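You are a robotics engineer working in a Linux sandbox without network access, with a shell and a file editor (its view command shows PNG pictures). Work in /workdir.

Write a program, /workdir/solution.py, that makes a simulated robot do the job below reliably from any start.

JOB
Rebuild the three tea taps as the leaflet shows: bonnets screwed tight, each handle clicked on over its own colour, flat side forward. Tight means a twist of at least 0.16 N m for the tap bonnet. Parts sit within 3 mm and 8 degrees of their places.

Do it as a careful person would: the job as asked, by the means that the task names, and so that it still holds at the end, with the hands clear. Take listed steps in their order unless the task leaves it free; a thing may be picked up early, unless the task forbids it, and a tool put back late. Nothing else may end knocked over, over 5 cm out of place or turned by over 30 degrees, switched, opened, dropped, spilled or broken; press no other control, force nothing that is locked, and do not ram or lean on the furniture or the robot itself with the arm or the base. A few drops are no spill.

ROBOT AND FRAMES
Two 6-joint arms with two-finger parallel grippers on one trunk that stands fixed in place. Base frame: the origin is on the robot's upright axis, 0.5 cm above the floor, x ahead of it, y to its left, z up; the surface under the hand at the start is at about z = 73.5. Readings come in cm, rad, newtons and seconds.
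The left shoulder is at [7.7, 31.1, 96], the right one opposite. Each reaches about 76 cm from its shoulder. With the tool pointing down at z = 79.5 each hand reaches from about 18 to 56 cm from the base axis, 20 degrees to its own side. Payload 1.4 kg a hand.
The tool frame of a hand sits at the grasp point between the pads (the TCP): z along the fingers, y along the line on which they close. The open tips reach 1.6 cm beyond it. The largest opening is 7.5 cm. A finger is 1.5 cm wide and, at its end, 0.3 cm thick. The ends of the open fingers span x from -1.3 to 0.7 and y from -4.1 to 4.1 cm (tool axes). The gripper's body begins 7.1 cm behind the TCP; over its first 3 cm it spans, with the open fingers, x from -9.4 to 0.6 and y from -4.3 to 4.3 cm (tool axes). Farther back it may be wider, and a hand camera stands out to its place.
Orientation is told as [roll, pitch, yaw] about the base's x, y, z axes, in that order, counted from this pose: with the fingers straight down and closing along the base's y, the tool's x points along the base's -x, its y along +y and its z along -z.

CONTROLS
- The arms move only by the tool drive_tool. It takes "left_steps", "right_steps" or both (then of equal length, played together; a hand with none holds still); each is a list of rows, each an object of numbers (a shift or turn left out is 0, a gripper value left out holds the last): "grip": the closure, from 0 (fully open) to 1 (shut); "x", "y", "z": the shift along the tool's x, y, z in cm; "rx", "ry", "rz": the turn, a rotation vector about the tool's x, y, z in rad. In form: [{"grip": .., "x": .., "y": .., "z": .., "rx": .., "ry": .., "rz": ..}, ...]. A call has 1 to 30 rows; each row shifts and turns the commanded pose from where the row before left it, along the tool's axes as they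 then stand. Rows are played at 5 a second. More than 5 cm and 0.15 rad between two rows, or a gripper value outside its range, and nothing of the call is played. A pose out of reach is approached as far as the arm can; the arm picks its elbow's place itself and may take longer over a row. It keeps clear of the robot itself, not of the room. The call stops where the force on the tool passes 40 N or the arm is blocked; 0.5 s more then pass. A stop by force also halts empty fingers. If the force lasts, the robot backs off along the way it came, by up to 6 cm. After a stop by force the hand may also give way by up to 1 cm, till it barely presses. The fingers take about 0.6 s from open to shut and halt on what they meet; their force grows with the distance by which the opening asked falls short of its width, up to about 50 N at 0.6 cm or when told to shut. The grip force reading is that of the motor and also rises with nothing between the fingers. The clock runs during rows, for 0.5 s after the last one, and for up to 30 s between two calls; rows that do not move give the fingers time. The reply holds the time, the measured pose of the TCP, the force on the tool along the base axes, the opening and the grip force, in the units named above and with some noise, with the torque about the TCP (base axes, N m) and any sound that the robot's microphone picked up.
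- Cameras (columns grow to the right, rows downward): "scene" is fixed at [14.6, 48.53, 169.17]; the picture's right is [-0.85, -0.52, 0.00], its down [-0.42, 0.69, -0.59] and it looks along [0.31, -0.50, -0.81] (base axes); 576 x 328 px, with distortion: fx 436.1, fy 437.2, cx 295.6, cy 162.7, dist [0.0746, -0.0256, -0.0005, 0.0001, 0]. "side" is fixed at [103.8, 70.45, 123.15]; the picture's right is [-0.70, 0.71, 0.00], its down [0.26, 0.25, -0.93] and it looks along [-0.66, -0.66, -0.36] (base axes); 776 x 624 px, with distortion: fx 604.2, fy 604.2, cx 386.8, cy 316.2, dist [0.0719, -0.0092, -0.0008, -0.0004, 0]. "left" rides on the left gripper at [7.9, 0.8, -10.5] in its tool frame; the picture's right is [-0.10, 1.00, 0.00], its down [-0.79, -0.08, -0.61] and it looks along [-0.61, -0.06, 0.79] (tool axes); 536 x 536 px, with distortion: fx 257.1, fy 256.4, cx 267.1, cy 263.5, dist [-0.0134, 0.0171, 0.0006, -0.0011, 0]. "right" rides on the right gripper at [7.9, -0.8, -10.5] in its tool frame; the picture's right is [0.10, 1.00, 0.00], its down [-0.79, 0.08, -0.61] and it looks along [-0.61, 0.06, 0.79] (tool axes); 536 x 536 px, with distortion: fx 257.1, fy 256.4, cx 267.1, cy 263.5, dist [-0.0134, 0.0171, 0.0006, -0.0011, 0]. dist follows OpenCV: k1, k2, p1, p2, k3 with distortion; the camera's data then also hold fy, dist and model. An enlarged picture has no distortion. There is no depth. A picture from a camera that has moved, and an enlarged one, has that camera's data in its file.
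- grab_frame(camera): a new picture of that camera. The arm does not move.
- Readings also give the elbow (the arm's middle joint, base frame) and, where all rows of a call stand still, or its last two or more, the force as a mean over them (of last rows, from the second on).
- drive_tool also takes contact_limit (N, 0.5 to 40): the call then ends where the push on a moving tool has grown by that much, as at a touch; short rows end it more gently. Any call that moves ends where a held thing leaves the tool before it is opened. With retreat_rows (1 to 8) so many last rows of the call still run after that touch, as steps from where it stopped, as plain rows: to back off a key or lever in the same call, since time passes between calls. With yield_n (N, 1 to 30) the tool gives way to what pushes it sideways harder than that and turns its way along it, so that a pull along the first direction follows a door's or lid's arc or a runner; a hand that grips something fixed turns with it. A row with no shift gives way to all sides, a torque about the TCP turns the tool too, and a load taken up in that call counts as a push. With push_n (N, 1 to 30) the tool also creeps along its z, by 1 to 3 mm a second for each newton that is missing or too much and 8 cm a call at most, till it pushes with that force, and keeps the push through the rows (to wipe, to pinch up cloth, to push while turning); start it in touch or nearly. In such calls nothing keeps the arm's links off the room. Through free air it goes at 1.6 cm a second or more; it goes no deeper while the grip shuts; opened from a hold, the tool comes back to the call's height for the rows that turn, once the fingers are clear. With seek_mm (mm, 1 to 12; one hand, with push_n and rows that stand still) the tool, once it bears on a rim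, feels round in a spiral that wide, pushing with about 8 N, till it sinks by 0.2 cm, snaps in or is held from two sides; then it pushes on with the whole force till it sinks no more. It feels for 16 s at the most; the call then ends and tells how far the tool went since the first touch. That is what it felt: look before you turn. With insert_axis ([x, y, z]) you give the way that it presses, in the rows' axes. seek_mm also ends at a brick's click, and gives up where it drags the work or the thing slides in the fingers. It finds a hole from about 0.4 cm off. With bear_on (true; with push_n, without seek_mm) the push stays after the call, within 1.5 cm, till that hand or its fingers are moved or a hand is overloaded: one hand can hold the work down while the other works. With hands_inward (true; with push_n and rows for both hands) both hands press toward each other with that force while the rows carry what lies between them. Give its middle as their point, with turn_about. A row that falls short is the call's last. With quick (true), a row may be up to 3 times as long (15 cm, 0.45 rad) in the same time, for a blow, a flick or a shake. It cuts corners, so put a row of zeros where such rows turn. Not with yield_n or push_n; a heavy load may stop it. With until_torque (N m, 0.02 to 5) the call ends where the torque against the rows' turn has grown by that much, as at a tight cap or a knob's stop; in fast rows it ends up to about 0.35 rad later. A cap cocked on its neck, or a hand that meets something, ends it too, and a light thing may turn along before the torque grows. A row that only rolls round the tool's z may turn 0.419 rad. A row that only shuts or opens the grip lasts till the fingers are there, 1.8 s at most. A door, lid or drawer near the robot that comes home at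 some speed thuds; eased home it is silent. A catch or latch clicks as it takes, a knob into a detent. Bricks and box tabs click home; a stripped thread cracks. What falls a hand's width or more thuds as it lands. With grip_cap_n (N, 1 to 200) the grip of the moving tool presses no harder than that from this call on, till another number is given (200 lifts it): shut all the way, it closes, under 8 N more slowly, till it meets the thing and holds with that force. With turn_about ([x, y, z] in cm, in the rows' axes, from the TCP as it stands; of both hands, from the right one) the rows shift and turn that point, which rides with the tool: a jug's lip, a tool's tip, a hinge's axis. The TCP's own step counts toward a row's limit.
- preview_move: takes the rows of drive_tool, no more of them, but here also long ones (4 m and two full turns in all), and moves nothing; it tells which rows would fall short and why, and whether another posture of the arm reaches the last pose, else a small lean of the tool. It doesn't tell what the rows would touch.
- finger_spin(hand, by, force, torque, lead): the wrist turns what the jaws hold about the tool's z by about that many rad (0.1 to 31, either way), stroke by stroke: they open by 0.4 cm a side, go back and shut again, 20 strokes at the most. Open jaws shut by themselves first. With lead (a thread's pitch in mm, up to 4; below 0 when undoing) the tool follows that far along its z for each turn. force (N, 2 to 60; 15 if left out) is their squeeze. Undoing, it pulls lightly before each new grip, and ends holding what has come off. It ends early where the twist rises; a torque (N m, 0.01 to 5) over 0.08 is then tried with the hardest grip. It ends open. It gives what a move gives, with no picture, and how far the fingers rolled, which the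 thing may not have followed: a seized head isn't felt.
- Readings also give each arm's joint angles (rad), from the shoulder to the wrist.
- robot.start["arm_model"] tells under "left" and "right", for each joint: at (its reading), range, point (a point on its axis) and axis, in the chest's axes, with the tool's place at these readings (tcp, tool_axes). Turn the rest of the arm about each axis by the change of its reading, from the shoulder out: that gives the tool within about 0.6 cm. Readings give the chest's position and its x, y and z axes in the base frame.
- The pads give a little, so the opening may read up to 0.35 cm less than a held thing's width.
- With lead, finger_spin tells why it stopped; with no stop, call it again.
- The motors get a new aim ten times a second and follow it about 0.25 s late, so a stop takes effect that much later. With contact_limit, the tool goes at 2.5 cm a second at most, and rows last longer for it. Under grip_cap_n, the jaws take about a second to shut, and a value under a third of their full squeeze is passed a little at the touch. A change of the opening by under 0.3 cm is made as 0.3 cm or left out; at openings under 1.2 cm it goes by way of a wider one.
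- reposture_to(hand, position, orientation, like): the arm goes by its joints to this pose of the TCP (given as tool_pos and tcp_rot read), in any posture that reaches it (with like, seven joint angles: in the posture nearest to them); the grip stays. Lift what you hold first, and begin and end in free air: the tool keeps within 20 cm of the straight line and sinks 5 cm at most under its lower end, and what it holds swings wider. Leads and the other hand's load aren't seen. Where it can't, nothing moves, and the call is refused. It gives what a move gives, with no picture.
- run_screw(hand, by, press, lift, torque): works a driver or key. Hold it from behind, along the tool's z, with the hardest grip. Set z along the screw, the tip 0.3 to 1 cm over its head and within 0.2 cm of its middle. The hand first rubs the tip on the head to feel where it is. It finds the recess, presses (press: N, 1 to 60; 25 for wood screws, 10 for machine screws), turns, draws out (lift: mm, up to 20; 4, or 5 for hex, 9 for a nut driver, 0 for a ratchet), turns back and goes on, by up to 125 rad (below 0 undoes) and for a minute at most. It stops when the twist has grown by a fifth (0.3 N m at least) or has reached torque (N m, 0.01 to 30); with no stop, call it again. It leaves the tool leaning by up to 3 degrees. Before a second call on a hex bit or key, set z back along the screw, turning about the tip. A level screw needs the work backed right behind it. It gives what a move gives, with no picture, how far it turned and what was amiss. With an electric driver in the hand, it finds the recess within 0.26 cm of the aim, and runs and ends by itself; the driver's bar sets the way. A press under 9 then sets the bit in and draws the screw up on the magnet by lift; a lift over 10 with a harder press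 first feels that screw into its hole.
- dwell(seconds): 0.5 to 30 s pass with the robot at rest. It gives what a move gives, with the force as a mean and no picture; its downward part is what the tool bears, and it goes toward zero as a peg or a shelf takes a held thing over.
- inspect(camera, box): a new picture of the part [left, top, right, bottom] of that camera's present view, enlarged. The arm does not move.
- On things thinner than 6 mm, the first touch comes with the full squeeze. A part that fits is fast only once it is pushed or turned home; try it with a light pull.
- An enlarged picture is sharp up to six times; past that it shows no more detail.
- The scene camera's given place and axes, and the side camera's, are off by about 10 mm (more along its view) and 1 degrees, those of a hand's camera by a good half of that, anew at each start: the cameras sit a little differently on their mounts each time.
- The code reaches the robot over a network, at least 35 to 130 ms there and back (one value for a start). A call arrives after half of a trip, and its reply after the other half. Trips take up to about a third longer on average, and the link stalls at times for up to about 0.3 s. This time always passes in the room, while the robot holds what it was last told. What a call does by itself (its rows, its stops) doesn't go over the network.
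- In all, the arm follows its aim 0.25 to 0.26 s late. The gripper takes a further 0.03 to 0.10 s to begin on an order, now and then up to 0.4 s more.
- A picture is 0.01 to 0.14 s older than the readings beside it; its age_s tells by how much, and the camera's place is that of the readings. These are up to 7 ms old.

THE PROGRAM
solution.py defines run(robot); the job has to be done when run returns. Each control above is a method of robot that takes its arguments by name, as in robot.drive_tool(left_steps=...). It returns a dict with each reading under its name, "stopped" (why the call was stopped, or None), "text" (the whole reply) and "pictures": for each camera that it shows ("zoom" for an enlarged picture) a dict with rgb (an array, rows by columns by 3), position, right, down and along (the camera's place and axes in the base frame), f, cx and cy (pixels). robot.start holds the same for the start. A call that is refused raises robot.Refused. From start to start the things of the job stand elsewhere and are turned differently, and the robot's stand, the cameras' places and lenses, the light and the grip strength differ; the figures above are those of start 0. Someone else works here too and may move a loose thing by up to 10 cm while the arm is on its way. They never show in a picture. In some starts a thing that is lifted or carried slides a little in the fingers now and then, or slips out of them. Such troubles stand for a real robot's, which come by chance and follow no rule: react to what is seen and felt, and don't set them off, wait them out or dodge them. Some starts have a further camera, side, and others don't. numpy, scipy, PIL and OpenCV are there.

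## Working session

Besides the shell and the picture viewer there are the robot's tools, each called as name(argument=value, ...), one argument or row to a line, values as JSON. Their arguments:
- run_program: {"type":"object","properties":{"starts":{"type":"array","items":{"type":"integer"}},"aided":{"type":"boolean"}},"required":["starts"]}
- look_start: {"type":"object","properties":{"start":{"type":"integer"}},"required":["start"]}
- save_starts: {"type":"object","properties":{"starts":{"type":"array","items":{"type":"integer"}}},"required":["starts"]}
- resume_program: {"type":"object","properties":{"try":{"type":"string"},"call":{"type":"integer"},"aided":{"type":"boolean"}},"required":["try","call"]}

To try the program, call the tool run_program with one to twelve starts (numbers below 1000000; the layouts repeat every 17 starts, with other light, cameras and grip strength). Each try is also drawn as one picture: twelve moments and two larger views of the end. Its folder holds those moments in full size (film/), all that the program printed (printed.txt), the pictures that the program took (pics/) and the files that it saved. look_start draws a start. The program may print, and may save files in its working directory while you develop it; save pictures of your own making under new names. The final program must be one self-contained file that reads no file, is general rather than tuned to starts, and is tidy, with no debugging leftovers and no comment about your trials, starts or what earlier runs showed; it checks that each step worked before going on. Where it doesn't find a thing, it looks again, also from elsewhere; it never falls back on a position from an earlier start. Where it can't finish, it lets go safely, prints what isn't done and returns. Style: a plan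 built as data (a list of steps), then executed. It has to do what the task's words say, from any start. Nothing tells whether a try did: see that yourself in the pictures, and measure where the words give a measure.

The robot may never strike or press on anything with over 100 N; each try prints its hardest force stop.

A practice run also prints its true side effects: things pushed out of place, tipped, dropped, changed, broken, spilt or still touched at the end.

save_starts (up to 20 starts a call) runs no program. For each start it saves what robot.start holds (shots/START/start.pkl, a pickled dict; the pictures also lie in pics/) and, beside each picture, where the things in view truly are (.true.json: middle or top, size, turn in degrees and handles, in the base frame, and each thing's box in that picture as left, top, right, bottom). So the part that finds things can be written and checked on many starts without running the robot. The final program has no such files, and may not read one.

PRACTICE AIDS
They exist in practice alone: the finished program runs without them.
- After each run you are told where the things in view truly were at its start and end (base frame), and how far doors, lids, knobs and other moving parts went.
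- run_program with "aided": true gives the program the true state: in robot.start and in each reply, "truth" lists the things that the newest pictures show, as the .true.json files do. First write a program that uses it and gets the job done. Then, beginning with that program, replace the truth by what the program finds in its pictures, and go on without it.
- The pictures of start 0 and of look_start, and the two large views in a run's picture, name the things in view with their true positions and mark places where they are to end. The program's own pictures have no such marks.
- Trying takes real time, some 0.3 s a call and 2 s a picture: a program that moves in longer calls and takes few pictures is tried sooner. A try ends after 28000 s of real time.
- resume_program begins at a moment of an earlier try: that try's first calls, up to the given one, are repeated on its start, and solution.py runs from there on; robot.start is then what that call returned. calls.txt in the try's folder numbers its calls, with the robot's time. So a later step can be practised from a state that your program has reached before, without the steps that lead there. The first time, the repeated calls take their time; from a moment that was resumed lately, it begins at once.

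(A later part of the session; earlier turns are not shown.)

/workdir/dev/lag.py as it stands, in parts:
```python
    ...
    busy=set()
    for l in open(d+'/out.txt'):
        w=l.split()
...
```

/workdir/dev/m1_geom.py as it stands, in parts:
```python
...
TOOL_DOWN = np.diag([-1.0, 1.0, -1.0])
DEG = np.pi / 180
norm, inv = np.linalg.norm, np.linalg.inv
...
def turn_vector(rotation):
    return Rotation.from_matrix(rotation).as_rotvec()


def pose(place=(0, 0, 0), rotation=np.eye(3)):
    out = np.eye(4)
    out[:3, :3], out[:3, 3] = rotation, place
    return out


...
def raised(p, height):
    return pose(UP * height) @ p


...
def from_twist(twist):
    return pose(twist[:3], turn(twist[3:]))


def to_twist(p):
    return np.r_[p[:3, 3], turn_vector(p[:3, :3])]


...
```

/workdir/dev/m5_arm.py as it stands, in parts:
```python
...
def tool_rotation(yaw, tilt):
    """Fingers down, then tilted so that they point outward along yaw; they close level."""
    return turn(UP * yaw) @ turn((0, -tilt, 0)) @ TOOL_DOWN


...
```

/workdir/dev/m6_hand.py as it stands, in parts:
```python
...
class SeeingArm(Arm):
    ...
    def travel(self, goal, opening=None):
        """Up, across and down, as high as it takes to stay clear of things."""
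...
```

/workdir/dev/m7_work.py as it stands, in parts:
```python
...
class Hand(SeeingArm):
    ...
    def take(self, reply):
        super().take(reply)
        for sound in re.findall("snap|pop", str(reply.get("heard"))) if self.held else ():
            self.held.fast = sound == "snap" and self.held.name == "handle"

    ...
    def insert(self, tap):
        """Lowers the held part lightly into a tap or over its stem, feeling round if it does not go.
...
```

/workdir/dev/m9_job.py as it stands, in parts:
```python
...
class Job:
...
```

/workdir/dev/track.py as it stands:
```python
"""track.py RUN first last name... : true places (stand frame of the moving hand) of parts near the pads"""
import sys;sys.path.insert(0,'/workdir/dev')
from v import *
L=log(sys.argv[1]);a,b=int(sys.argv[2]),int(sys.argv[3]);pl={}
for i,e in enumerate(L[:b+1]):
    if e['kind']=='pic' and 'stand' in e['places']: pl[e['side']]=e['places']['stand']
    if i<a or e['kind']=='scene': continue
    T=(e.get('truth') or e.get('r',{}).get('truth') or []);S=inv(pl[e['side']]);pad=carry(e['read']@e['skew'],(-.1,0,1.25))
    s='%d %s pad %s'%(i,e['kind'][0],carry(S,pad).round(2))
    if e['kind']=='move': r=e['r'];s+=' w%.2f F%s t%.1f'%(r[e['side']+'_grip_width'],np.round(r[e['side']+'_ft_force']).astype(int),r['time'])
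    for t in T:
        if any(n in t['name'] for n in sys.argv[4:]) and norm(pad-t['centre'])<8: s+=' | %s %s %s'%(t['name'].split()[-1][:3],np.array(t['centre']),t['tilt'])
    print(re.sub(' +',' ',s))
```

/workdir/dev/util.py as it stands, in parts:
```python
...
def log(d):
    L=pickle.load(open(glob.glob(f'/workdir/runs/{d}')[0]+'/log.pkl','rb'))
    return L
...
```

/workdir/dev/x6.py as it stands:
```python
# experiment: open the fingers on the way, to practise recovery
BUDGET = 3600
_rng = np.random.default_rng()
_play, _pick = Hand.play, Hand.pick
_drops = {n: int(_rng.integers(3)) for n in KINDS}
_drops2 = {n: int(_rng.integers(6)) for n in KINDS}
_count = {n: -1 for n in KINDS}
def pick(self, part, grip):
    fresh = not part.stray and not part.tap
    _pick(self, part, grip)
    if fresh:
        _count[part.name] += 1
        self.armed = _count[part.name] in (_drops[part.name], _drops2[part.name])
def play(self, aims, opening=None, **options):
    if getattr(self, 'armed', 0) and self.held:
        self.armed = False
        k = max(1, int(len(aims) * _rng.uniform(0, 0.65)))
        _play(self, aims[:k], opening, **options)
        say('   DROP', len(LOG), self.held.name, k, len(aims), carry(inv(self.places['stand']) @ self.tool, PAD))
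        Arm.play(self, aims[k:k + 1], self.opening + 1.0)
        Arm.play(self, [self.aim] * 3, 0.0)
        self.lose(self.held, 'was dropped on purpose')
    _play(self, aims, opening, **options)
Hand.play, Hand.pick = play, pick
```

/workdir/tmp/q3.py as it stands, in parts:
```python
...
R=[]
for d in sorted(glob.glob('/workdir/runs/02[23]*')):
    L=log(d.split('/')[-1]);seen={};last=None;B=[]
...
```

run_program(
  starts=[120,122,125,129,130,131],
  aided=true,
)

```text
start 120: the program ran to its end; ended at 3398 s after 2494 calls; force stops 1, the hardest at 50 N; side effects: none; picture: runs/024_start120/film.png
truly, at the start (base frame, cm): rubber seat plug middle [46.1, 24.6, 76.8], turned -95.0 degrees; white stem middle [52.1, 24.1, 77.4], turned -95.0 degrees; steel spring middle [58.0, 23.5, 76.8], turned -95.0 degrees; rubber seat plug middle [45.6, 19.2, 76.8], turned -95.0 degrees; white stem middle [51.5, 18.6, 77.4], turned -95.0 degrees; steel spring middle [57.5, 18.0, 76.8], turned -95.0 degrees; rubber seat plug middle [45.0, 13.7, 76.8], turned -95.0 degrees; white stem middle [51.0, 13.1, 77.4], turned -95.0 degrees; steel spring middle [57.0, 12.6, 76.8], turned -95.0 degrees; tap bonnet middle [39.4, -31.0, 76.9], turned -115.0 degrees; red tap handle middle [45.7, -40.0, 78.6], turned -115.0 degrees; tap bonnet middle [37.1, -36.0, 76.9], turned -115.0 degrees; yellow tap handle middle [43.3, -45.0, 78.6], turned -115.0 degrees; tap bonnet middle [34.7, -41.0, 76.9], turned -115.0 degrees; green tap handle middle [48.0, -35.0, 78.6], turned -115.0 degrees; blue peg board middle [41.6, -38.1, 75.5], turned -115.0 degrees
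truly, at the end (base frame, cm): rubber seat plug middle [50.8, -8.5, 82.6], turned -122.0 degrees; white stem middle [50.3, -5.3, 75.8], turned 138.0 degrees; steel spring middle [49.6, -18.0, 84.9], turned -143.0 degrees; rubber seat plug middle [51.9, 1.0, 82.6], turned -172.0 degrees; white stem middle [49.0, -13.5, 75.8], turned -141.0 degrees; steel spring middle [18.8, 15.5, 75.3], turned 119.0 degrees; rubber seat plug middle [49.7, -17.9, 82.6], turned -137.0 degrees; white stem middle [49.7, -17.9, 85.2], turned -123.0 degrees; steel spring middle [50.2, -5.5, 75.8], turned -32.0 degrees; tap bonnet middle [42.1, -13.2, 76.1], turned -111.0 degrees; red tap handle middle [45.9, -40.0, 78.6], turned -115.0 degrees; tap bonnet middle [50.8, -8.5, 84.9], turned -20.0 degrees; yellow tap handle middle [55.4, -27.6, 75.4], turned -139.0 degrees; tap bonnet middle [49.7, -17.9, 84.9], turned -73.0 degrees; green tap handle middle [49.7, -17.9, 89.6], turned -97.0 degrees; blue peg board middle [41.9, -38.1, 75.5], turned -116.0 degrees
Giving up on a step: no stem for the red tap is to be found
Giving up on a step: no hand can take the handle
Not done: fit red bonnet
Not done: tighten red bonnet
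Not done: fit red handle
Not done: click red handle
Not done: fit yellow handle
Not done: click yellow handle

start 122: the program ran to its end; ended at 1885 s after 1547 calls; force stops 0; side effects: none; picture: runs/024_start122/film.png
truly, at the start (base frame, cm): rubber seat plug middle [42.5, 34.6, 76.7], turned -90.0 degrees; white stem middle [48.5, 34.7, 77.3], turned -90.0 degrees; steel spring middle [54.5, 34.7, 76.7], turned -90.0 degrees; rubber seat plug middle [42.5, 29.1, 76.7], turned -90.0 degrees; white stem middle [48.5, 29.2, 77.3], turned -90.0 degrees; steel spring middle [54.5, 29.2, 76.7], turned -90.0 degrees; rubber seat plug middle [42.5, 23.6, 76.7], turned -90.0 degrees; white stem middle [48.5, 23.7, 77.3], turned -90.0 degrees; steel spring middle [54.5, 23.7, 76.7], turned -90.0 degrees; tap bonnet middle [55.1, -22.3, 76.8], turned -52.0 degrees; red tap handle middle [66.0, -20.8, 78.5], turned -52.0 degrees; tap bonnet middle [58.5, -26.7, 76.8], turned -52.0 degrees; yellow tap handle middle [69.3, -25.1, 78.5], turned -52.0 degrees; tap bonnet middle [61.8, -31.0, 76.8], turned -52.0 degrees; green tap handle middle [62.6, -16.5, 78.5], turned -52.0 degrees; kitchen roll middle [53.5, 54.5, 86.0], turned -83.0 degrees
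truly, at the end (base frame, cm): rubber seat plug middle [51.3, -5.8, 82.5], turned -163.0 degrees; white stem middle [50.1, 3.7, 85.2], turned -135.0 degrees; steel spring middle [49.0, 13.0, 84.8], turned -102.0 degrees; rubber seat plug middle [50.1, 3.7, 82.5], turned -123.0 degrees; white stem middle [51.3, -5.8, 85.1], turned -128.0 degrees; steel spring middle [51.3, -5.9, 84.8], turned -133.0 degrees; rubber seat plug middle [49.0, 13.1, 82.5], turned -135.0 degrees; white stem middle [49.0, 13.1, 85.1], turned 168.0 degrees; tap bonnet middle [49.0, 13.1, 84.8], turned 1.0 degrees; red tap handle middle [49.0, 13.1, 89.6], turned -83.0 degrees; tap bonnet middle [50.1, 3.7, 84.8], turned -31.0 degrees; yellow tap handle middle [50.1, 3.7, 89.6], turned -82.0 degrees; tap bonnet middle [51.3, -5.8, 84.8], turned -7.0 degrees; green tap handle middle [51.3, -5.8, 89.6], turned -83.0 degrees; blue drain board middle [48.5, 29.2, 75.1], turned -90.0 degrees; kitchen roll middle [53.5, 54.5, 86.0], turned -83.0 degrees

start 125: the program ran to its end; ended at 3059 s after 1993 calls; force stops 0; side effects: tap gloves was pushed out of place; picture: runs/024_start125/film.png
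truly, at the start (base frame, cm): rubber seat plug middle [38.6, 32.7, 76.5], turned -70.0 degrees; white stem middle [44.3, 34.7, 77.2], turned -70.0 degrees; steel spring middle [49.9, 36.7, 76.5], turned -70.0 degrees; rubber seat plug middle [40.4, 27.5, 76.5], turned -70.0 degrees; white stem middle [46.1, 29.5, 77.2], turned -70.0 degrees; steel spring middle [51.7, 31.5, 76.5], turned -70.0 degrees; rubber seat plug middle [42.3, 22.3, 76.5], turned -70.0 degrees; white stem middle [47.9, 24.3, 77.2], turned -70.0 degrees; steel spring middle [53.6, 26.3, 76.5], turned -70.0 degrees; tap bonnet middle [44.8, -21.1, 76.6], turned -93.0 degrees; red tap handle middle [54.0, -27.0, 78.3], turned -93.0 degrees; tap bonnet middle [44.5, -26.6, 76.6], turned -93.0 degrees; yellow tap handle middle [53.8, -32.5, 78.3], turned -93.0 degrees; tap bonnet middle [44.3, -32.1, 76.6], turned -93.0 degrees; green tap handle middle [54.3, -21.5, 78.3], turned -93.0 degrees; kitchen roll middle [55.3, 50.3, 85.8], turned -87.0 degrees
truly, at the end (base frame, cm): rubber seat plug middle [48.6, -0.1, 82.3], turned -127.0 degrees; white stem middle [48.0, 9.4, 85.0], turned -107.0 degrees; steel spring middle [49.2, -9.6, 84.6], turned -137.0 degrees; rubber seat plug middle [48.0, 9.4, 82.3], turned -126.0 degrees; white stem middle [48.6, -0.1, 85.0], turned -108.0 degrees; steel spring middle [48.7, -0.1, 84.6], turned 106.0 degrees; rubber seat plug middle [49.1, -9.6, 82.3], turned -97.0 degrees; white stem middle [49.1, -9.6, 85.0], turned -119.0 degrees; steel spring middle [60.3, 5.4, 75.1], turned 23.0 degrees; tap bonnet middle [48.6, -0.1, 84.6], turned -87.0 degrees; red tap handle middle [53.9, -27.0, 78.3], turned -93.0 degrees; tap bonnet middle [49.1, -9.6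, 84.6], turned -72.0 degrees; yellow tap handle middle [48.6, -0.1, 89.4], turned -88.0 degrees; tap bonnet middle [44.2, -32.1, 76.6], turned -93.0 degrees; green tap handle middle [49.1, -9.6, 89.4], turned -87.0 degrees; blue drain board middle [46.1, 29.5, 74.9], turned -70.0 degrees
Giving up on a step: no hand can take the spring
Not done: fit red spring
Not done: fit red bonnet
Not done: tighten red bonnet
Not done: fit red handle
Not done: click red handle

start 129: the program ran to its end; ended at 2998 s after 2813 calls; force stops 1, the hardest at 43 N; side effects: none; picture: runs/024_start129/film.png
truly, at the start (base frame, cm): rubber seat plug middle [52.2, 29.7, 76.0], turned -102.0 degrees; white stem middle [58.0, 28.5, 76.6], turned -102.0 degrees; steel spring middle [63.9, 27.3, 76.0], turned -102.0 degrees; rubber seat plug middle [51.1, 24.3, 76.0], turned -102.0 degrees; white stem middle [56.9, 23.1, 76.6], turned -102.0 degrees; steel spring middle [62.8, 21.9, 76.0], turned -102.0 degrees; rubber seat plug middle [50.0, 18.9, 76.0], turned -102.0 degrees; white stem middle [55.8, 17.7, 76.6], turned -102.0 degrees; steel spring middle [61.7, 16.6, 76.0], turned -102.0 degrees; tap bonnet middle [42.5, -26.3, 76.1], turned -115.0 degrees; red tap handle middle [48.7, -35.4, 77.8], turned -115.0 degrees; tap bonnet middle [40.1, -31.3, 76.1], turned -115.0 degrees; yellow tap handle middle [46.4, -40.3, 77.8], turned -115.0 degrees; tap bonnet middle [37.8, -36.3, 76.1], turned -115.0 degrees; green tap handle middle [51.1, -30.4, 77.8], turned -115.0 degrees; blue peg board middle [44.6, -33.5, 74.7], turned -115.0 degrees
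truly, at the end (base frame, cm): rubber seat plug middle [51.0, -3.7, 84.0], turned 104.0 degrees; white stem middle [50.5, -13.2, 84.4], turned -133.0 degrees; steel spring middle [64.3, 11.4, 74.8], turned -120.0 degrees; rubber seat plug middle [51.4, 5.8, 83.6], turned 120.0 degrees; white stem middle [55.3, 12.8, 74.5], turned 52.0 degrees; steel spring middle [56.3, 26.1, 76.0], turned -3.0 degrees; rubber seat plug middle [50.5, -13.1, 81.8], turned -121.0 degrees; white stem middle [59.5, 17.3, 75.7], turned 38.0 degrees; steel spring middle [50.5, -13.2, 84.1], turned -140.0 degrees; tap bonnet middle [50.5, -13.1, 84.1], turned -103.0 degrees; red tap handle middle [48.7, -35.4, 77.8], turned -115.0 degrees; tap bonnet middle [40.1, -31.3, 76.1], turned -115.0 degrees; yellow tap handle middle [46.4, -40.3, 77.8], turned -115.0 degrees; tap bonnet middle [37.8, -36.3, 76.1], turned -115.0 degrees; green tap handle middle [50.5, -13.1, 88.9], turned -93.0 degrees; blue peg board middle [44.6, -33.4, 74.7], turned -115.0 degrees
Giving up on a step: the stem does not go into the red tap
Giving up on a step: the stem does not go into the yellow tap
Not done: seat red plug
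Not done: seat yellow plug
Not done: fit yellow stem
Not done: fit red stem
Not done: fit yellow spring
Not done: fit red spring
Not done: fit red bonnet
Not done: tighten red bonnet
Not done: fit yellow bonnet
Not done: tighten yellow bonnet
Not done: fit red handle
Not done: click red handle
Not done: fit yellow handle
Not done: click yellow handle

start 130: the program ran to its end; ended at 2129 s after 1734 calls; force stops 0; side effects: none; picture: runs/024_start130/film.png
truly, at the start (base frame, cm): rubber seat plug middle [54.9, 26.5, 77.0], turned -97.0 degrees; white stem middle [60.9, 25.8, 77.6], turned -97.0 degrees; steel spring middle [66.9, 25.1, 77.0], turned -97.0 degrees; rubber seat plug middle [54.3, 21.0, 77.0], turned -97.0 degrees; white stem middle [60.3, 20.3, 77.6], turned -97.0 degrees; steel spring middle [66.2, 19.6, 77.0], turned -97.0 degrees; rubber seat plug middle [53.7, 15.6, 77.0], turned -97.0 degrees; white stem middle [59.6, 14.9, 77.6], turned -97.0 degrees; steel spring middle [65.6, 14.2, 77.0], turned -97.0 degrees; tap bonnet middle [41.5, -29.1, 77.1], turned -113.0 degrees; red tap handle middle [48.1, -37.9, 78.8], turned -113.0 degrees; tap bonnet middle [39.4, -34.2, 77.1], turned -113.0 degrees; yellow tap handle middle [46.0, -42.9, 78.8], turned -113.0 degrees; tap bonnet middle [37.2, -39.2, 77.1], turned -113.0 degrees; green tap handle middle [50.3, -32.8, 78.8], turned -113.0 degrees; blue peg board middle [44.0, -36.1, 75.7], turned -113.0 degrees
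truly, at the end (base frame, cm): rubber seat plug middle [50.3, -6.2, 82.8], turned -134.0 degrees; white stem middle [50.9, 3.3, 85.4], turned 93.0 degrees; steel spring middle [50.9, 3.2, 85.1], turned -141.0 degrees; rubber seat plug middle [50.9, 3.3, 82.8], turned -116.0 degrees; white stem middle [50.3, -6.3, 85.4], turned -123.0 degrees; steel spring middle [49.7, -15.7, 85.1], turned -134.0 degrees; rubber seat plug middle [49.6, -15.7, 82.8], turned -104.0 degrees; white stem middle [49.6, -15.7, 85.4], turned -133.0 degrees; steel spring middle [50.3, -6.2, 85.1], turned 165.0 degrees; tap bonnet middle [51.0, 3.3, 85.1], turned -86.0 degrees; red tap handle middle [51.0, 3.3, 89.8], turned -93.0 degrees; tap bonnet middle [50.3, -6.2, 85.1], turned -94.0 degrees; yellow tap handle middle [50.3, -6.2, 89.8], turned -94.0 degrees; tap bonnet middle [49.6, -15.7, 85.1], turned -66.0 degrees; green tap handle middle [49.6, -15.7, 89.8], turned 85.0 degrees; blue peg board middle [43.9, -36.1, 75.7], turned -113.0 degrees

start 131: the program ran to its end; ended at 2003 s after 1732 calls; force stops 0; side effects: none; picture: runs/024_start131/film.png
truly, at the start (base frame, cm): rubber seat plug middle [53.2, 30.0, 75.9], turned -73.0 degrees; white stem middle [58.9, 31.8, 76.5], turned -73.0 degrees; steel spring middle [64.7, 33.6, 75.9], turned -73.0 degrees; rubber seat plug middle [54.9, 24.8, 75.9], turned -73.0 degrees; white stem middle [60.6, 26.6, 76.5], turned -73.0 degrees; steel spring middle [66.3, 28.4, 75.9], turned -73.0 degrees; rubber seat plug middle [56.5, 19.5, 75.9], turned -73.0 degrees; white stem middle [62.2, 21.3, 76.5], turned -73.0 degrees; steel spring middle [68.0, 23.1, 75.9], turned -73.0 degrees; tap bonnet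 middle [37.6, -25.7, 76.0], turned -89.0 degrees; red tap handle middle [47.2, -31.1, 77.7], turned -89.0 degrees; tap bonnet middle [37.7, -31.2, 76.0], turned -89.0 degrees; yellow tap handle middle [47.2, -36.6, 77.7], turned -89.0 degrees; tap bonnet middle [37.7, -36.7, 76.0], turned -89.0 degrees; green tap handle middle [47.1, -25.6, 77.7], turned -89.0 degrees; kitchen roll middle [58.8, 47.5, 85.2], turned -89.0 degrees
truly, at the end (base frame, cm): rubber seat plug middle [50.3, 6.7, 83.8], turned -4.0 degrees; white stem middle [50.7, -12.2, 84.3], turned -143.0 degrees; steel spring middle [67.0, 12.3, 74.7], turned -178.0 degrees; rubber seat plug middle [50.6, -12.2, 81.7], turned -110.0 degrees; white stem middle [59.6, 15.9, 75.1], turned 118.0 degrees; steel spring middle [50.8, -12.3, 84.0], turned -120.0 degrees; white stem middle [50.5, -2.8, 84.3], turned 122.0 degrees; steel spring middle [50.5, -2.8, 84.0], turned -118.0 degrees; tap bonnet middle [49.0, -41.1, 75.4], turned -18.0 degrees; red tap handle middle [47.1, -31.0, 77.7], turned -89.0 degrees; tap bonnet middle [50.5, -2.7, 84.0], turned -92.0 degrees; yellow tap handle middle [60.2, -20.0, 74.5], turned 78.0 degrees; tap bonnet middle [50.7, -12.2, 84.0], turned -59.0 degrees; green tap handle middle [50.7, -12.2, 88.8], turned -89.0 degrees; blue peg board middle [42.6, -31.1, 74.6], turned -89.0 degrees; kitchen roll middle [58.8, 47.5, 85.2], turned -89.0 degrees
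Giving up on a step: the stem does not go into the red tap
Giving up on a step: no hand can take the handle
Not done: seat red plug
Not done: fit red stem
Not done: fit red spring
Not done: fit red bonnet
Not done: tighten red bonnet
Not done: fit red handle
Not done: click red handle
Not done: fit yellow handle
Not done: click yellow handle
```

```bash
cd /workdir; cat > dev/rec.py <<'E'
"""rec.py RUNGLOB: compact story of steps with trouble"""
import sys,re,glob
for d in sorted(glob.glob('/workdir/runs/'+sys.argv[1])):
    print('==',d[-3:]);line='';bad=0;ns=0
    def flush():
        if bad: print(re.sub(' +',' ',line)[:int(sys.argv[2]) if len(sys.argv)>2 else 900])
    for l in open(d+'/out.txt'):
        w=l.replace('[',' ').replace(']',' ').split()
        if not w: continue
        if w[0]=='STEP':
            if w[8]=='0': flush();line=f'{w[3]} {w[4]} {w[5]} {w[6][0]}:';bad=0
        elif w[0]=='DROP': line+=' DROP(%d,%d,%d)'%tuple(round(float(x)) for x in w[-3:])
        elif w[0]=='TROUBLE':
            bad=1
            if 'purpose' not in l: line+=' <%s %s>'%(w[1],' '.join(x for x in w[2:] if x not in('the','tap','in','is','red','green','yellow','into','it','was','of')))
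        elif w[0]=='SEARCH': line+=' ?'+w[1][:3];ns=0
        elif w[0]=='SCAN':
            ns+=1
            try: e=max(abs(float(x)) for x in w[4:7])
            except Exception: e=-1
            last=' [%d@%s %s %s°%s]'%(ns,w[1],w[2][1:],w[3],' FALSE' if e>1.5 else '')
            if 0<=e<1.5: line+=last;last=''
        elif w[0]=='EASIEST':
            if ns and last: line+=last
            ns=0
            if bad and w[5]!='inf': line+=' %s%s/%s/%s'%(w[1][0],w[2],w[3],w[5][:3])
        elif w[0]=='LAY': line+=' LAY%s/%s/%s'%(w[1][:3],w[2],w[3])
        elif w[0]=='!!' and 'force' in l: line+=' FORCE'+w[1]
        elif w[0]=='!!' and 'thud' in l: line+=' thud'+w[1]
        elif w[0]=='NOW' and int(w[4])>4: line+=' now%s/%s°'%(w[3],w[4])
    flush()
E
python3 dev/rec.py '024*' 620
```

```text
== 120
105 fit plug r: <109 plug not where> ?plu [1@122 .80 0°] l1/28/0.3
282 fit stem y: DROP(-1,28,13) thud296 ?ste [1@313 .77 0°] l4/38/0.4
509 fit spring r: DROP(3,18,10) ?spr [19@606 .33 2°] l8/43/0.4 <613 spring not where> ?spr [41@800 .51 1°] r8/38/0.6 <838 spring has turned fingers> now9.09/10°
894 fit bonnet r: FORCE894 <894 arm stopped on its way> thud895 r3/48/0.8 <921 stem not where> ?ste [3@942 .51 98°] [21@1011 .33 99°] <1164 no stem for to be found> <1170 no stem for to be found> <1176 no stem for to be found> <1182 no stem for to be found>
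1199 fit bonnet y: [41@1159 .49 12° FALSE] DROP(-12,-23,13) thud1249 ?bon [1@1262 .49 2°] r9/18/0.2 <1333 bonnet did not stay> ?bon [2@1348 .39 174°] [6@1364 .63 178°] r10/23/0.3
2233 fit handle y: DROP(2,-17,17) thud2283 ?han [1@2296 .60 95°] <2297 no hand can take handle> <2303 no hand can take handle> <2309 no hand can take handle> <2315 no hand can take handle> <2321 no hand can take handle>
== 122
87 fit plug r: DROP(-3,18,10) ?plu [1@112 .79 0°] l2/18/0.1 <118 plug not where> ?plu [1@130 .80 1°] l2/18/0.1
163 seat plug r: DROP(2,31,8) ?ste [1@190 .81 0°] l5/38/0.4 DROP(1,20,7) ?ste [1@218 .76 98°] l4/38/0.4
497 fit spring y: DROP(5,20,8) ?spr [1@528 .51 1°] l8/28/0.1
1021 fit bonnet g: DROP(5,-24,10) ?bon [1@1062 .63 0°] r11/28/0.1
1413 fit handle g: DROP(5,-15,16) thud1427 ?han [1@1440 .56 89°] r12/188/3.7 LAY1.0/93/0 r12/58/1.0
== 125
48 fit plug y: DROP(-6,28,7) ?plu [1@80 .85 90°] l0/23/0.5
175 seat plug r: DROP(2,18,11) ?ste [1@201 .74 0°] l5/38/0.4
456 fit spring g: DROP(8,23,10) ?spr [15@530 .36 2° FALSE] l7/38/0.4 DROP(9,15,11) thud550 ?spr [4@574 .44 89°] l6/38/0.4
630 fit spring y: <635 spring not where> ?spr [4@660 .20 0°] [10@679 .38 82° FALSE] l8/48/1.5 <687 spring not where> ?spr [8@726 .22 88°] [9@729 .38 82° FALSE] l8/48/1.4 <736 spring not where> ?spr [9@779 .16 90°] [13@791 .27 88°] [27@844 .17 89°] [29@853 .38 81° FALSE] l7/183/3.5 LAY1.0/90/0 l7/63/1.0
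944 fit spring r: <949 spring not where> ?spr [18@1034 .36 80° FALSE] r8/118/3.9 <1042 spring not where> ?spr [45@1254 .32 89° FALSE] r8/188/5.8 <1268 spring not where> ?spr [1@1282 .37 88° FALSE] r8/183/6.5 <1295 spring not where> ?spr [1@1309 .43 89° FALSE] <1310 no hand can take spring> <1316 no hand can take spring>
1552 fit bonnet g: DROP(-2,-20,10) thud1569 ?bon [1@1582 .48 1°] r10/23/0.1
1836 fit handle g: DROP(4,-20,14) ?han [1@1862 .47 90°] r12/183/3.9 <1878 fingers missed handle> r12/183/3.8 LAY1.4/93/0 r12/53/0.9
== 129
13 fit plug g: DROP(0,33,9) ?plu [1@42 .83 179°] l1/43/0.6 DROP(4,17,12) ?plu [1@71 .80 179°] l2/43/0.6 <114 plug did not stay> ?plu r2/18/0.4 <139 fingers missed plug>
204 fit plug r: LAY2.1/90/-2 now9.11/27° <265 plug askew> l1/48/0.4 now9.22/42° <305 plug askew> l1/18/0.9 now9.05/14° <348 plug askew> l1/23/0.3
385 seat plug r: <499 stem does not go> <611 stem does not go> <706 stem does not go> <800 stem does not go> now8.64/5° <897 stem does not go> <992 stem does not go> LAY2.4/99/-4
1018 seat plug y: DROP(5,15,12) ?ste [1@1049 .73 98°] l5/48/0.5 DROP(4,21,9) ?ste [1@1083 .72 97°] l3/58/0.6 FORCE1113 <1345 stem does not go> LAY1.1/99/0 l3/68/0.9 now9.26/11° <1587 stem does not go> r0/28/0.4 <1867 stem does not go> now9.15/19° <2096 stem does not go> LAY1.1/99/0
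2207 fit spring g: <2221 spring not where> ?spr [1@2235 .40 5°] l6/43/0.5 DROP(13,15,10) thud2283 ?spr [1@2298 .50 3°] l8/43/0.5 <2382 spring has turned fingers>
2453 fit bonnet g: DROP(-3,-17,11) thud2469 ?bon [1@2482 .58 0°] r9/18/0.1
2682 fit handle g: DROP(2,-23,12) ?han [1@2711 .64 90°] r12/-117/4.8 LAY1.7/93/0 r12/58/1.2
== 130
82 fit plug r: DROP(2,17,10) thud96 ?plu [1@109 .71 1°] l1/23/0.4
147 seat plug r: DROP(6,21,13) thud161 ?ste [1@174 .48 100°] [4@187 .72 99°] l4/53/0.5 DROP(5,17,12) ?ste [1@222 .73 0°] l5/48/0.5
430 fit spring g: DROP(15,26,7) ?spr [1@460 .51 89°] l7/48/0.5
510 fit spring y: <515 spring not where> ?spr [1@529 .33 92°] [4@538 .44 89°] l8/188/3.3 LAY1.0/90/0 l8/68/0.9
750 fit bonnet r: <766 fingers missed stem> r9/28/0.5
1165 fit bonnet g: DROP(-1,-25,10) thud1180 ?bon [1@1193 .45 4°] r11/18/0.1
1387 fit handle r: DROP(6,-16,18) thud1404 ?han [1@1421 .67 0°] r13/33/1.2
1569 fit handle g: DROP(3,-24,11) ?han [1@1599 .64 96°] r12/138/4.5 <1611 fingers missed handle> r12/123/4.2 LAY1.7/93/0 r12/68/1.1
== 131
51 fit plug y: DROP(4,33,7) ?plu [1@82 .82 179°] l2/33/0.3
178 seat plug r: DROP(9,24,9) ?ste [1@205 .44 102°] [4@214 .46 95°] [10@232 .40 102°] [13@241 .32 97°] [19@259 .60 101°] l3/43/0.4 now9.09/5° <366 stem does not go> <477 stem does not go> <579 stem does not go> now8.85/5° <676 stem does not go> <778 stem does not go> LAY2.4/99/-4
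805 seat plug y: DROP(12,24,8) ?ste [1@839 .69 99°] l3/63/0.8
1026 fit spring y: DROP(13,21,9) ?spr [1@1062 .48 2°] l8/43/0.3 DROP(18,23,6) ?spr [1@1096 .50 4°] l8/43/0.3
1144 fit bonnet y: DROP(-3,-11,16) thud1160 ?bon [3@1179 .44 120° FALSE] r10/23/0.4
1576 fit handle y: DROP(2,-21,17) thud1590 ?han [1@1603 .45 103°] [5@1615 .64 94°] <1616 no hand can take handle> <1622 no hand can take handle> <1628 no hand can take handle> <1634 no hand can take handle> <1640 no hand can take handle>
```

```bash
cd /workdir
awk '/TROUBLE 838/{p=1} p{print} /TROUBLE 921/{exit}' runs/024_start120/out.txt | grep -v "look\|lower\|servo\|ease" | cut -c1-190 | sed 's/  */ /g'; python3 dev/track.py 024_start120 886 897 spring stem | cut -c1-170
```

```text
TROUBLE 838 the spring has turned in the fingers
STEP 12 call 839 fit spring red attempt 3
 examine 846 spring right 0.50 323 moved [ 0.01 -0.04 0.19] [-0.08 -0.33 -1.11] alt 0 TRUE [52.0, 1.1, 91.8] tilt 179 yaw -131.0 d [ 0.9 -0.5 -0.9]
 examine 853 spring right 0.52 311 moved [ 0.13 0.06 -0.19] [-0.79 -1.18 1.94] alt 0 TRUE [52.1, 1.3, 88.7] tilt 179 yaw -131.0 d [ 1.1 -0.4 -1.1]
 LOWERED 0 0 12.74
 examine 867 spring right 0.51 318 moved [-0. 0.13 -0.02] [-4.08 4.81 -3.02] alt 0 TRUE [52.1, 1.2, 88.9] tilt 175 yaw -129.0 d [ 1. -0.2 -1.1]
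 LOWERED 0 0 9.64
 examine 886 spring right 0.54 118 moved [ 0.04 -0.01 0.02] [ 0.78 -0.76 -0.02] alt 0 TRUE [52.1, 1.0, 85.0] tilt 179 yaw -126.0 d [ 1.2 -0.1 -1.4]
 examine 892 stem stand 0.68 73 moved [0.27 0.1 0.04] [ -9.92 -11.54 -169.18] alt 4 TRUE [51.9, 0.9, 85.2] tilt 0 yaw -155.0 d [ 1.5 0.1 -1.1]
 NOW [-0.01 -0.08 9.09] 10 0
 examine 893 spring stand 0.44 269 moved [-0.08 0. 0.12] [ 0.38 -1.86 -3.23] alt 0 TRUE [51.9, 1.0, 84.9] tilt 180 yaw -134.0 d [ 1.3 -0.3 -1. ]
 NOW [ 0.01 -0.07 9.46] 2 -83
STEP 13 call 894 fit bonnet red attempt 0
 EASIEST right 3 48 50 0.82
 !! 894 1417.00 stopped in row 5 (right hand): the force on the tool passed its limit at 50 N (the readings are from after the stop); the commanded pose is now the measured one None
TROUBLE 894 the arm was stopped on its way
STEP 13 call 895 fit bonnet red attempt 1
 !! 895 1418.40 None thud
 EASIEST right 3 48 50 0.82
 examine 921 stem stand 0.11 87 moved [ 0.22 0.2 -0.08] [-9.22 10.9 -0.41] alt 13 TRUE [50.8, -8.5, 85.2] tilt 0 yaw -126.0 d [ 2.5 9.6 -0.7]
TROUBLE 921 the stem is not where it was
886 p pad [-0.03 9.42 10.44] | ste [52. 1. 85.2] 1 | spr [52.1 1. 85. ] 179
887 p pad [-0.03 9.42 10.44] | ste [52. 1. 85.2] 1 | spr [52.1 1. 85. ] 179
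888 m pad [-0.04 9.46 10.49] w1.87 F[-1 1 1] t1404.9 | ste [51.9 0.9 85.2] 0 | spr [51.9 1. 84.9] 180
889 m pad [-0.04 9.46 10.49] w1.87 F[-1 1 1] t1406.0 | ste [51.9 0.9 85.2] 0 | spr [51.9 1. 84.9] 180
890 m pad [-0.03 9.33 10.67] w1.87 F[ 18 13 -22] t1407.8 | ste [51.9 0.9 85.2] 0 | spr [51.9 1. 84.9] 180
891 p pad [-0.02 9.23 10.68] | ste [51.9 0.9 85.2] 0 | spr [51.9 1. 84.9] 180
892 p pad [-0.04 9.4 10.49] | ste [51.9 0.9 85.2] 0 | spr [51.9 1. 84.9] 180
893 p pad [-0.04 9.4 10.49] | ste [51.9 0.9 85.2] 0 | spr [51.9 1. 84.9] 180
894 m pad [ 0.92 9.91 13.02] w2.09 F[1 0 1] t1417.0 | ste [51.9 0.9 85.2] 0 | spr [51.9 1. 84.9] 180
895 m pad [-31.53 42.47 20.85] w7.49 F[0 1 0] t1418.4
896 m pad [-31.53 42.47 20.85] w7.49 F[0 0 2] t1419.2
897 m pad [-31.98 42.24 21.01] w7.49 F[ 0 0 -2] t1420.2
```

```bash
cd /workdir && cat > dev/gone.py <<'E'
"""gone.py RUN name x y : when was a part of that name last near this place"""
import sys;sys.path.insert(0,'/workdir/dev')
from v import *
L=log(sys.argv[1]);p=np.array(sys.argv[3:5],float)
I=[i for i,e in enumerate(L) if any(sys.argv[2] in t['name'] and norm(t['centre'][:2]-p)<1 for t in (e.get('truth') or e.get('r',{}).get('truth') or []))];print(I[0],I[-1])
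E
python3 dev/gone.py 024_start120 stem 50.8 -8.5; python3 dev/gone.py 024_start120 stem 50.3 -5.3; python3 dev/track.py 024_start120 1318 1334 bonnet stem spring | cut -c1-190;  awk '/STEP 15 call 12[5-9]/{p=1} p{print} /TROUBLE 1333/{exit}' runs/024_start120/out.txt | grep -v "look\|lower\|servo\|ease" | cut -c1-190 | sed 's/  */ /g' | tail -9
```

```text
191 1329
895 2493
1318 m pad [-0.29 0.3 12.74] w3.98 F[2 2 1] t2127.4 | ste [50.8 -8.5 85.2] 0 | spr [50.9 -8.6 84.9] 0 | bon [50.2 -8.3 88.1] 1
1319 m pad [-0.21 0.37 12.72] w3.98 F[2 2 0] t2128.4 | ste [50.8 -8.5 85.2] 0 | spr [50.9 -8.6 84.9] 0 | bon [50.3 -8.3 88.1] 1
1320 m pad [-0.32 0.3 12.81] w3.98 F[-3 -1 -1] t2129.5 | ste [50.8 -8.5 85.2] 0 | spr [50.9 -8.6 84.9] 0 | bon [50.2 -8.3 88.2] 1
1321 m pad [-0.36 0.28 12.67] w3.98 F[-4 -2 -2] t2130.5 | ste [50.8 -8.5 85.2] 0 | spr [50.9 -8.6 84.9] 0 | bon [50.1 -8.4 88. ] 1
1322 m pad [ 0.28 0.71 11.88] w3.98 F[-2 -1 0] t2131.3 | ste [50.8 -8.5 85.2] 0 | spr [50.9 -8.6 84.9] 0 | bon [50.8 -8.1 87.3] 1
1323 m pad [ 0.03 0.55 10.94] w4.01 F[-2 -2 2] t2132.2 | ste [50.8 -8.5 85.2] 0 | spr [50.9 -8.5 84.8] 0 | bon [50.5 -8.2 86.4] 0
1324 m pad [ 0.37 0.76 10.39] w3.98 F[-1 -1 1] t2133.0 | ste [50.8 -8.3 85.3] 5 | spr [50.9 -8.4 84.9] 5 | bon [50.8 -8.1 85.9] 1
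1325 m pad [ 0.38 0.78 10.3 ] w3.98 F[3 1 7] t2133.8 | ste [50.8 -8.3 85.3] 5 | spr [50.9 -8.4 84.9] 5 | bon [50.8 -8.1 85.9] 1
1326 m pad [ 0.39 0.79 10.26] w3.98 F[0 0 9] t2134.7 | ste [50.8 -8.3 85.3] 5 | spr [50.9 -8.3 84.9] 5 | bon [50.8 -8.1 85.8] 0
1327 m pad [ 0.37 0.77 10.24] w3.98 F[-2 0 9] t2135.7 | ste [50.8 -8.3 85.3] 5 | spr [50.9 -8.3 84.9] 5 | bon [50.8 -8.1 85.8] 0
1328 m pad [ 0.46 0.83 10.23] w3.98 F[1 0 6] t2136.5 | ste [50.8 -8.3 85.3] 5 | spr [50.9 -8.3 84.9] 5 | bon [50.8 -8.1 85.9] 1
1329 p pad [ 0.46 0.83 10.23] | ste [50.8 -8.3 85.3] 5 | spr [50.9 -8.3 84.9] 5 | bon [50.8 -8.1 85.9] 1
1330 m pad [0.19 0.69 9.83] w5.28 F[2 0 1] t2138.2
1331 m pad [-0.08 0.66 12.46] w5.28 F[2 1 0] t2140.0
1332 p pad [-0.18 0.52 12.73]
1333 p pad [-0.24 0.57 12.64]
1334 m pad [-28.96 43.85 20.52] w7.49 F[0 1 1] t2151.1
 examine 1263 bonnet peg board 0.48 225 moved [-0.13 0.02 0.22] [ 1.24 2.12 -0. ] alt 0 TRUE [38.4, -30.3, 76.9] tilt 0 yaw -115.0 d [ 0. -0.2 -0. ]
 EASIEST right 9 18 -10 0.28
 examine 1284 bonnet peg board 0.61 398 moved [-0.02 0.04 -0.1 ] [ 0.36 0.53 -0. ] alt 0 TRUE [38.4, -30.3, 76.9] tilt 0 yaw -115.0 d [ 0. -0.1 -0.6]
 closed 1293 3.98 [ 0.55 0.46 -0.37]
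 examine 1297 bonnet right 0.51 459 moved [-0.01 0.02 -0.08] [ 0.1 -0.1 -0.06] alt 0 TRUE [49.6, -8.8, 92.0] tilt 2 yaw -72.0 d [ 0.5 -0.6 -0.2]
 examine 1316 bonnet right 0.51 460 moved [-0. -0. 0.] [ 0.02 0.04 -0. ] alt 0 TRUE [50.0, -8.4, 87.7] tilt 1 yaw -72.0 d [ 0.5 -0.5 -0.1]
 LOWERED 0 0 9.52
 examine 1333 bonnet stand 0.15 466 moved [-0.37 -0.73 -1.13] [ 49.6 2.69 -45.76] alt 27 TRUE [42.1, -13.2, 76.1] tilt 180 yaw -111.0 d [9. 3.9 8.3]
TROUBLE 1333 the bonnet did not stay in the yellow tap
```

```bash
cd /workdir && cat > tmp/q4.py <<'E'
import sys;sys.path.insert(0,'/workdir/dev')
from v import *
np.set_printoptions(precision=2,suppress=True,linewidth=200)
for run,k in(('022_start112',651),('022_start113',1040),('022_start113',1087),('023_start126',1225),('023_start127',471),('024_start120',894),('024_start129',1113)):
    L=log(run);side=L[k]['side'];o=[]
    for a,b in((k-300,k),(k+2,k+300)):
        D=np.array([np.r_[(e['aim']-e['read'])[:3,3],turn_vector(e['aim'][:3,:3]@e['read'][:3,:3].T)/DEG] for e in L[a:b] if e['kind']=='move' and e['side']==side]);o.append(D.mean(0))
    print(run,k,*o)
E
python3 tmp/q4.py; cat > dev/x7.py <<'E'
def run(robot):
    job = Job(robot); h = job.hands[0]
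    def probe(tag):
        D = []
        for p in ((34, 18, 92, 0, 25), (44, -2, 90, -30, 35), (38, 26, 96, 10, 20), (44, -2, 95, -30, 25)):
            for dz in (0, -2, 0):
                h.play([pose((p[0], p[1], p[2] + dz), tool_rotation(p[3] * DEG, p[4] * DEG))])
                D.append(np.r_[(h.aim - h.read)[:3, 3], turn_vector(h.aim[:3, :3] @ h.read[:3, :3].T) / DEG])
        print(tag, np.mean(D, 0))
    probe('first'); probe('again')
    for n in range(3):
        h.aim = h.aim @ from_twist(np.array([.5, -.5, .5, .02, .02, -.02]))
        if n == 0: probe('off')
        goal = h.read if n < 2 else raised(h.read, 2)
        like = np.insert(h.angles, 2, 0)
        r = robot.reposture_to(hand='left', position=goal[:3, 3].tolist(), orientation=Rotation.from_matrix(goal[:3, :3] @ TOOL_DOWN).as_euler('xyz').tolist(), like=like.tolist())
        if n == 0: print(r['text'][:500])
        h.take(r); h.aim = goal
        print('moved', to_twist(inv(goal) @ h.read) * [1, 1, 1, 57, 57, 57], r['stopped'])
        probe('after')
E
python3 dev/build.py x7.py
```

```text
022_start112 651 [-0.82  0.46 -1.64  1.84  1.98 -0.08] [-0.16  0.07 -0.28  0.17  0.29 -0.06]
022_start113 1040 [-0.32 -0.11 -0.31 -0.68  0.51  0.  ] [-0.18 -0.12 -0.18 -0.21  0.54 -0.23]
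022_start113 1087 [-0.25 -0.04 -0.23 -0.5   0.43  0.05] [-0.36 -0.18 -0.38 -0.5   1.05 -0.17]
023_start126 1225 [-0.29  0.07 -0.46 -0.11  0.95 -0.49] [-0.31 -0.21 -0.59 -0.5   1.1   0.04]
023_start127 471 [ 0.08  0.22  0.07 -0.02 -0.27  0.12] [-0.09 -0.15 -0.17  0.09  0.32 -0.29]
024_start120 894 [-0.17  0.04 -0.21  0.03  0.15 -0.  ] [ -1.42 -13.63   6.41  -0.11   2.95  -2.42]
024_start129 1113 [ 1.22 -1.66 -0.42 -2.06 -5.5  -2.3 ] [-0.44  0.4  -1.23  1.33  3.45  0.13]
```

run_program(
  starts=[120],
  aided=true,
)

```text
start 120: the program ran to its end; ended at 85 s after 75 calls; force stops 0; side effects: none; picture: runs/025_start120/film.png
truly, at the start (base frame, cm): rubber seat plug middle [46.1, 24.6, 76.8], turned -95.0 degrees; white stem middle [52.1, 24.1, 77.4], turned -95.0 degrees; steel spring middle [58.0, 23.5, 76.8], turned -95.0 degrees; rubber seat plug middle [45.6, 19.2, 76.8], turned -95.0 degrees; white stem middle [51.5, 18.6, 77.4], turned -95.0 degrees; steel spring middle [57.5, 18.0, 76.8], turned -95.0 degrees; rubber seat plug middle [45.0, 13.7, 76.8], turned -95.0 degrees; white stem middle [51.0, 13.1, 77.4], turned -95.0 degrees; steel spring middle [57.0, 12.6, 76.8], turned -95.0 degrees; tap bonnet middle [39.4, -31.0, 76.9], turned -115.0 degrees; red tap handle middle [45.7, -40.0, 78.6], turned -115.0 degrees; tap bonnet middle [37.1, -36.0, 76.9], turned -115.0 degrees; yellow tap handle middle [43.3, -45.0, 78.6], turned -115.0 degrees; tap bonnet middle [34.7, -41.0, 76.9], turned -115.0 degrees; green tap handle middle [48.0, -35.0, 78.6], turned -115.0 degrees; blue peg board middle [41.6, -38.1, 75.5], turned -115.0 degrees
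truly, at the end (base frame, cm): rubber seat plug middle [46.1, 24.6, 76.8], turned -95.0 degrees; white stem middle [52.1, 24.1, 77.4], turned -95.0 degrees; steel spring middle [58.0, 23.5, 76.8], turned -95.0 degrees; rubber seat plug middle [45.6, 19.2, 76.8], turned -95.0 degrees; white stem middle [51.5, 18.6, 77.4], turned -95.0 degrees; steel spring middle [57.5, 18.0, 76.8], turned -95.0 degrees; rubber seat plug middle [45.0, 13.7, 76.8], turned -95.0 degrees; white stem middle [51.0, 13.1, 77.4], turned -95.0 degrees; steel spring middle [57.0, 12.6, 76.8], turned -95.0 degrees; tap bonnet middle [39.4, -31.0, 76.9], turned -115.0 degrees; red tap handle middle [45.7, -40.0, 78.6], turned -115.0 degrees; tap bonnet middle [37.1, -36.0, 76.9], turned -115.0 degrees; yellow tap handle middle [43.3, -45.0, 78.6], turned -115.0 degrees; tap bonnet middle [34.7, -41.0, 76.9], turned -115.0 degrees; green tap handle middle [48.0, -35.0, 78.6], turned -115.0 degrees; blue drain board middle [51.5, 18.6, 75.2], turned -95.0 degrees
first [-0.02 -0.09  0.03 -0.05 -0.09 -0.46]
again [ 0.04 -0.05 -0.04 -0.14 -0.11 -0.31]
off [-0.64 -0.49 -0.85 -0.97  1.66  0.24]
time: 42.5
left_tool_pos: [44.71, -1.18, 95.75]
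left_tcp_rot: [0.032, -0.459, -0.534]
left_ft_force: [0.2, 0.3, 0.0]
left_ft_torque: [-0.01, 0.0, -0.04]
left_grip_width: 7.49
left_gripper_force: 0.1
left_joint angles: [0.7, 0.654, 0.0, 1.065, 0.974, 1.676, 0.15]
left_elbow: [19.83, 18.3, 116.91]
right_tool_pos: [28.94, -15.79, 100.45]
right_tcp_rot: [0.002, 0.016, 0.009]
right_ft_force: [-0.6, 0.1, -0.5]
right_ft_torque: [-0.03, 0.02, 0.02]
right_grip_width: 7.49
right_gripper_force: 0.1
right_j
moved [-0.01  0.06  0.01 -0.05  0.   -0.1 ] None
after [-0.11  0.01  0.03 -0.15 -0.05 -0.23]
moved [-0.03  0.05 -0.02 -0.11 -0.11 -0.1 ] None
after [ 0.03  0.   -0.12 -0.11  0.02 -0.18]
moved [ 0.01  0.07 -0.11 -0.   -0.4  -0.  ] None
after [ 0.01 -0.14 -0.05 -0.05  0.05 -0.35]
```

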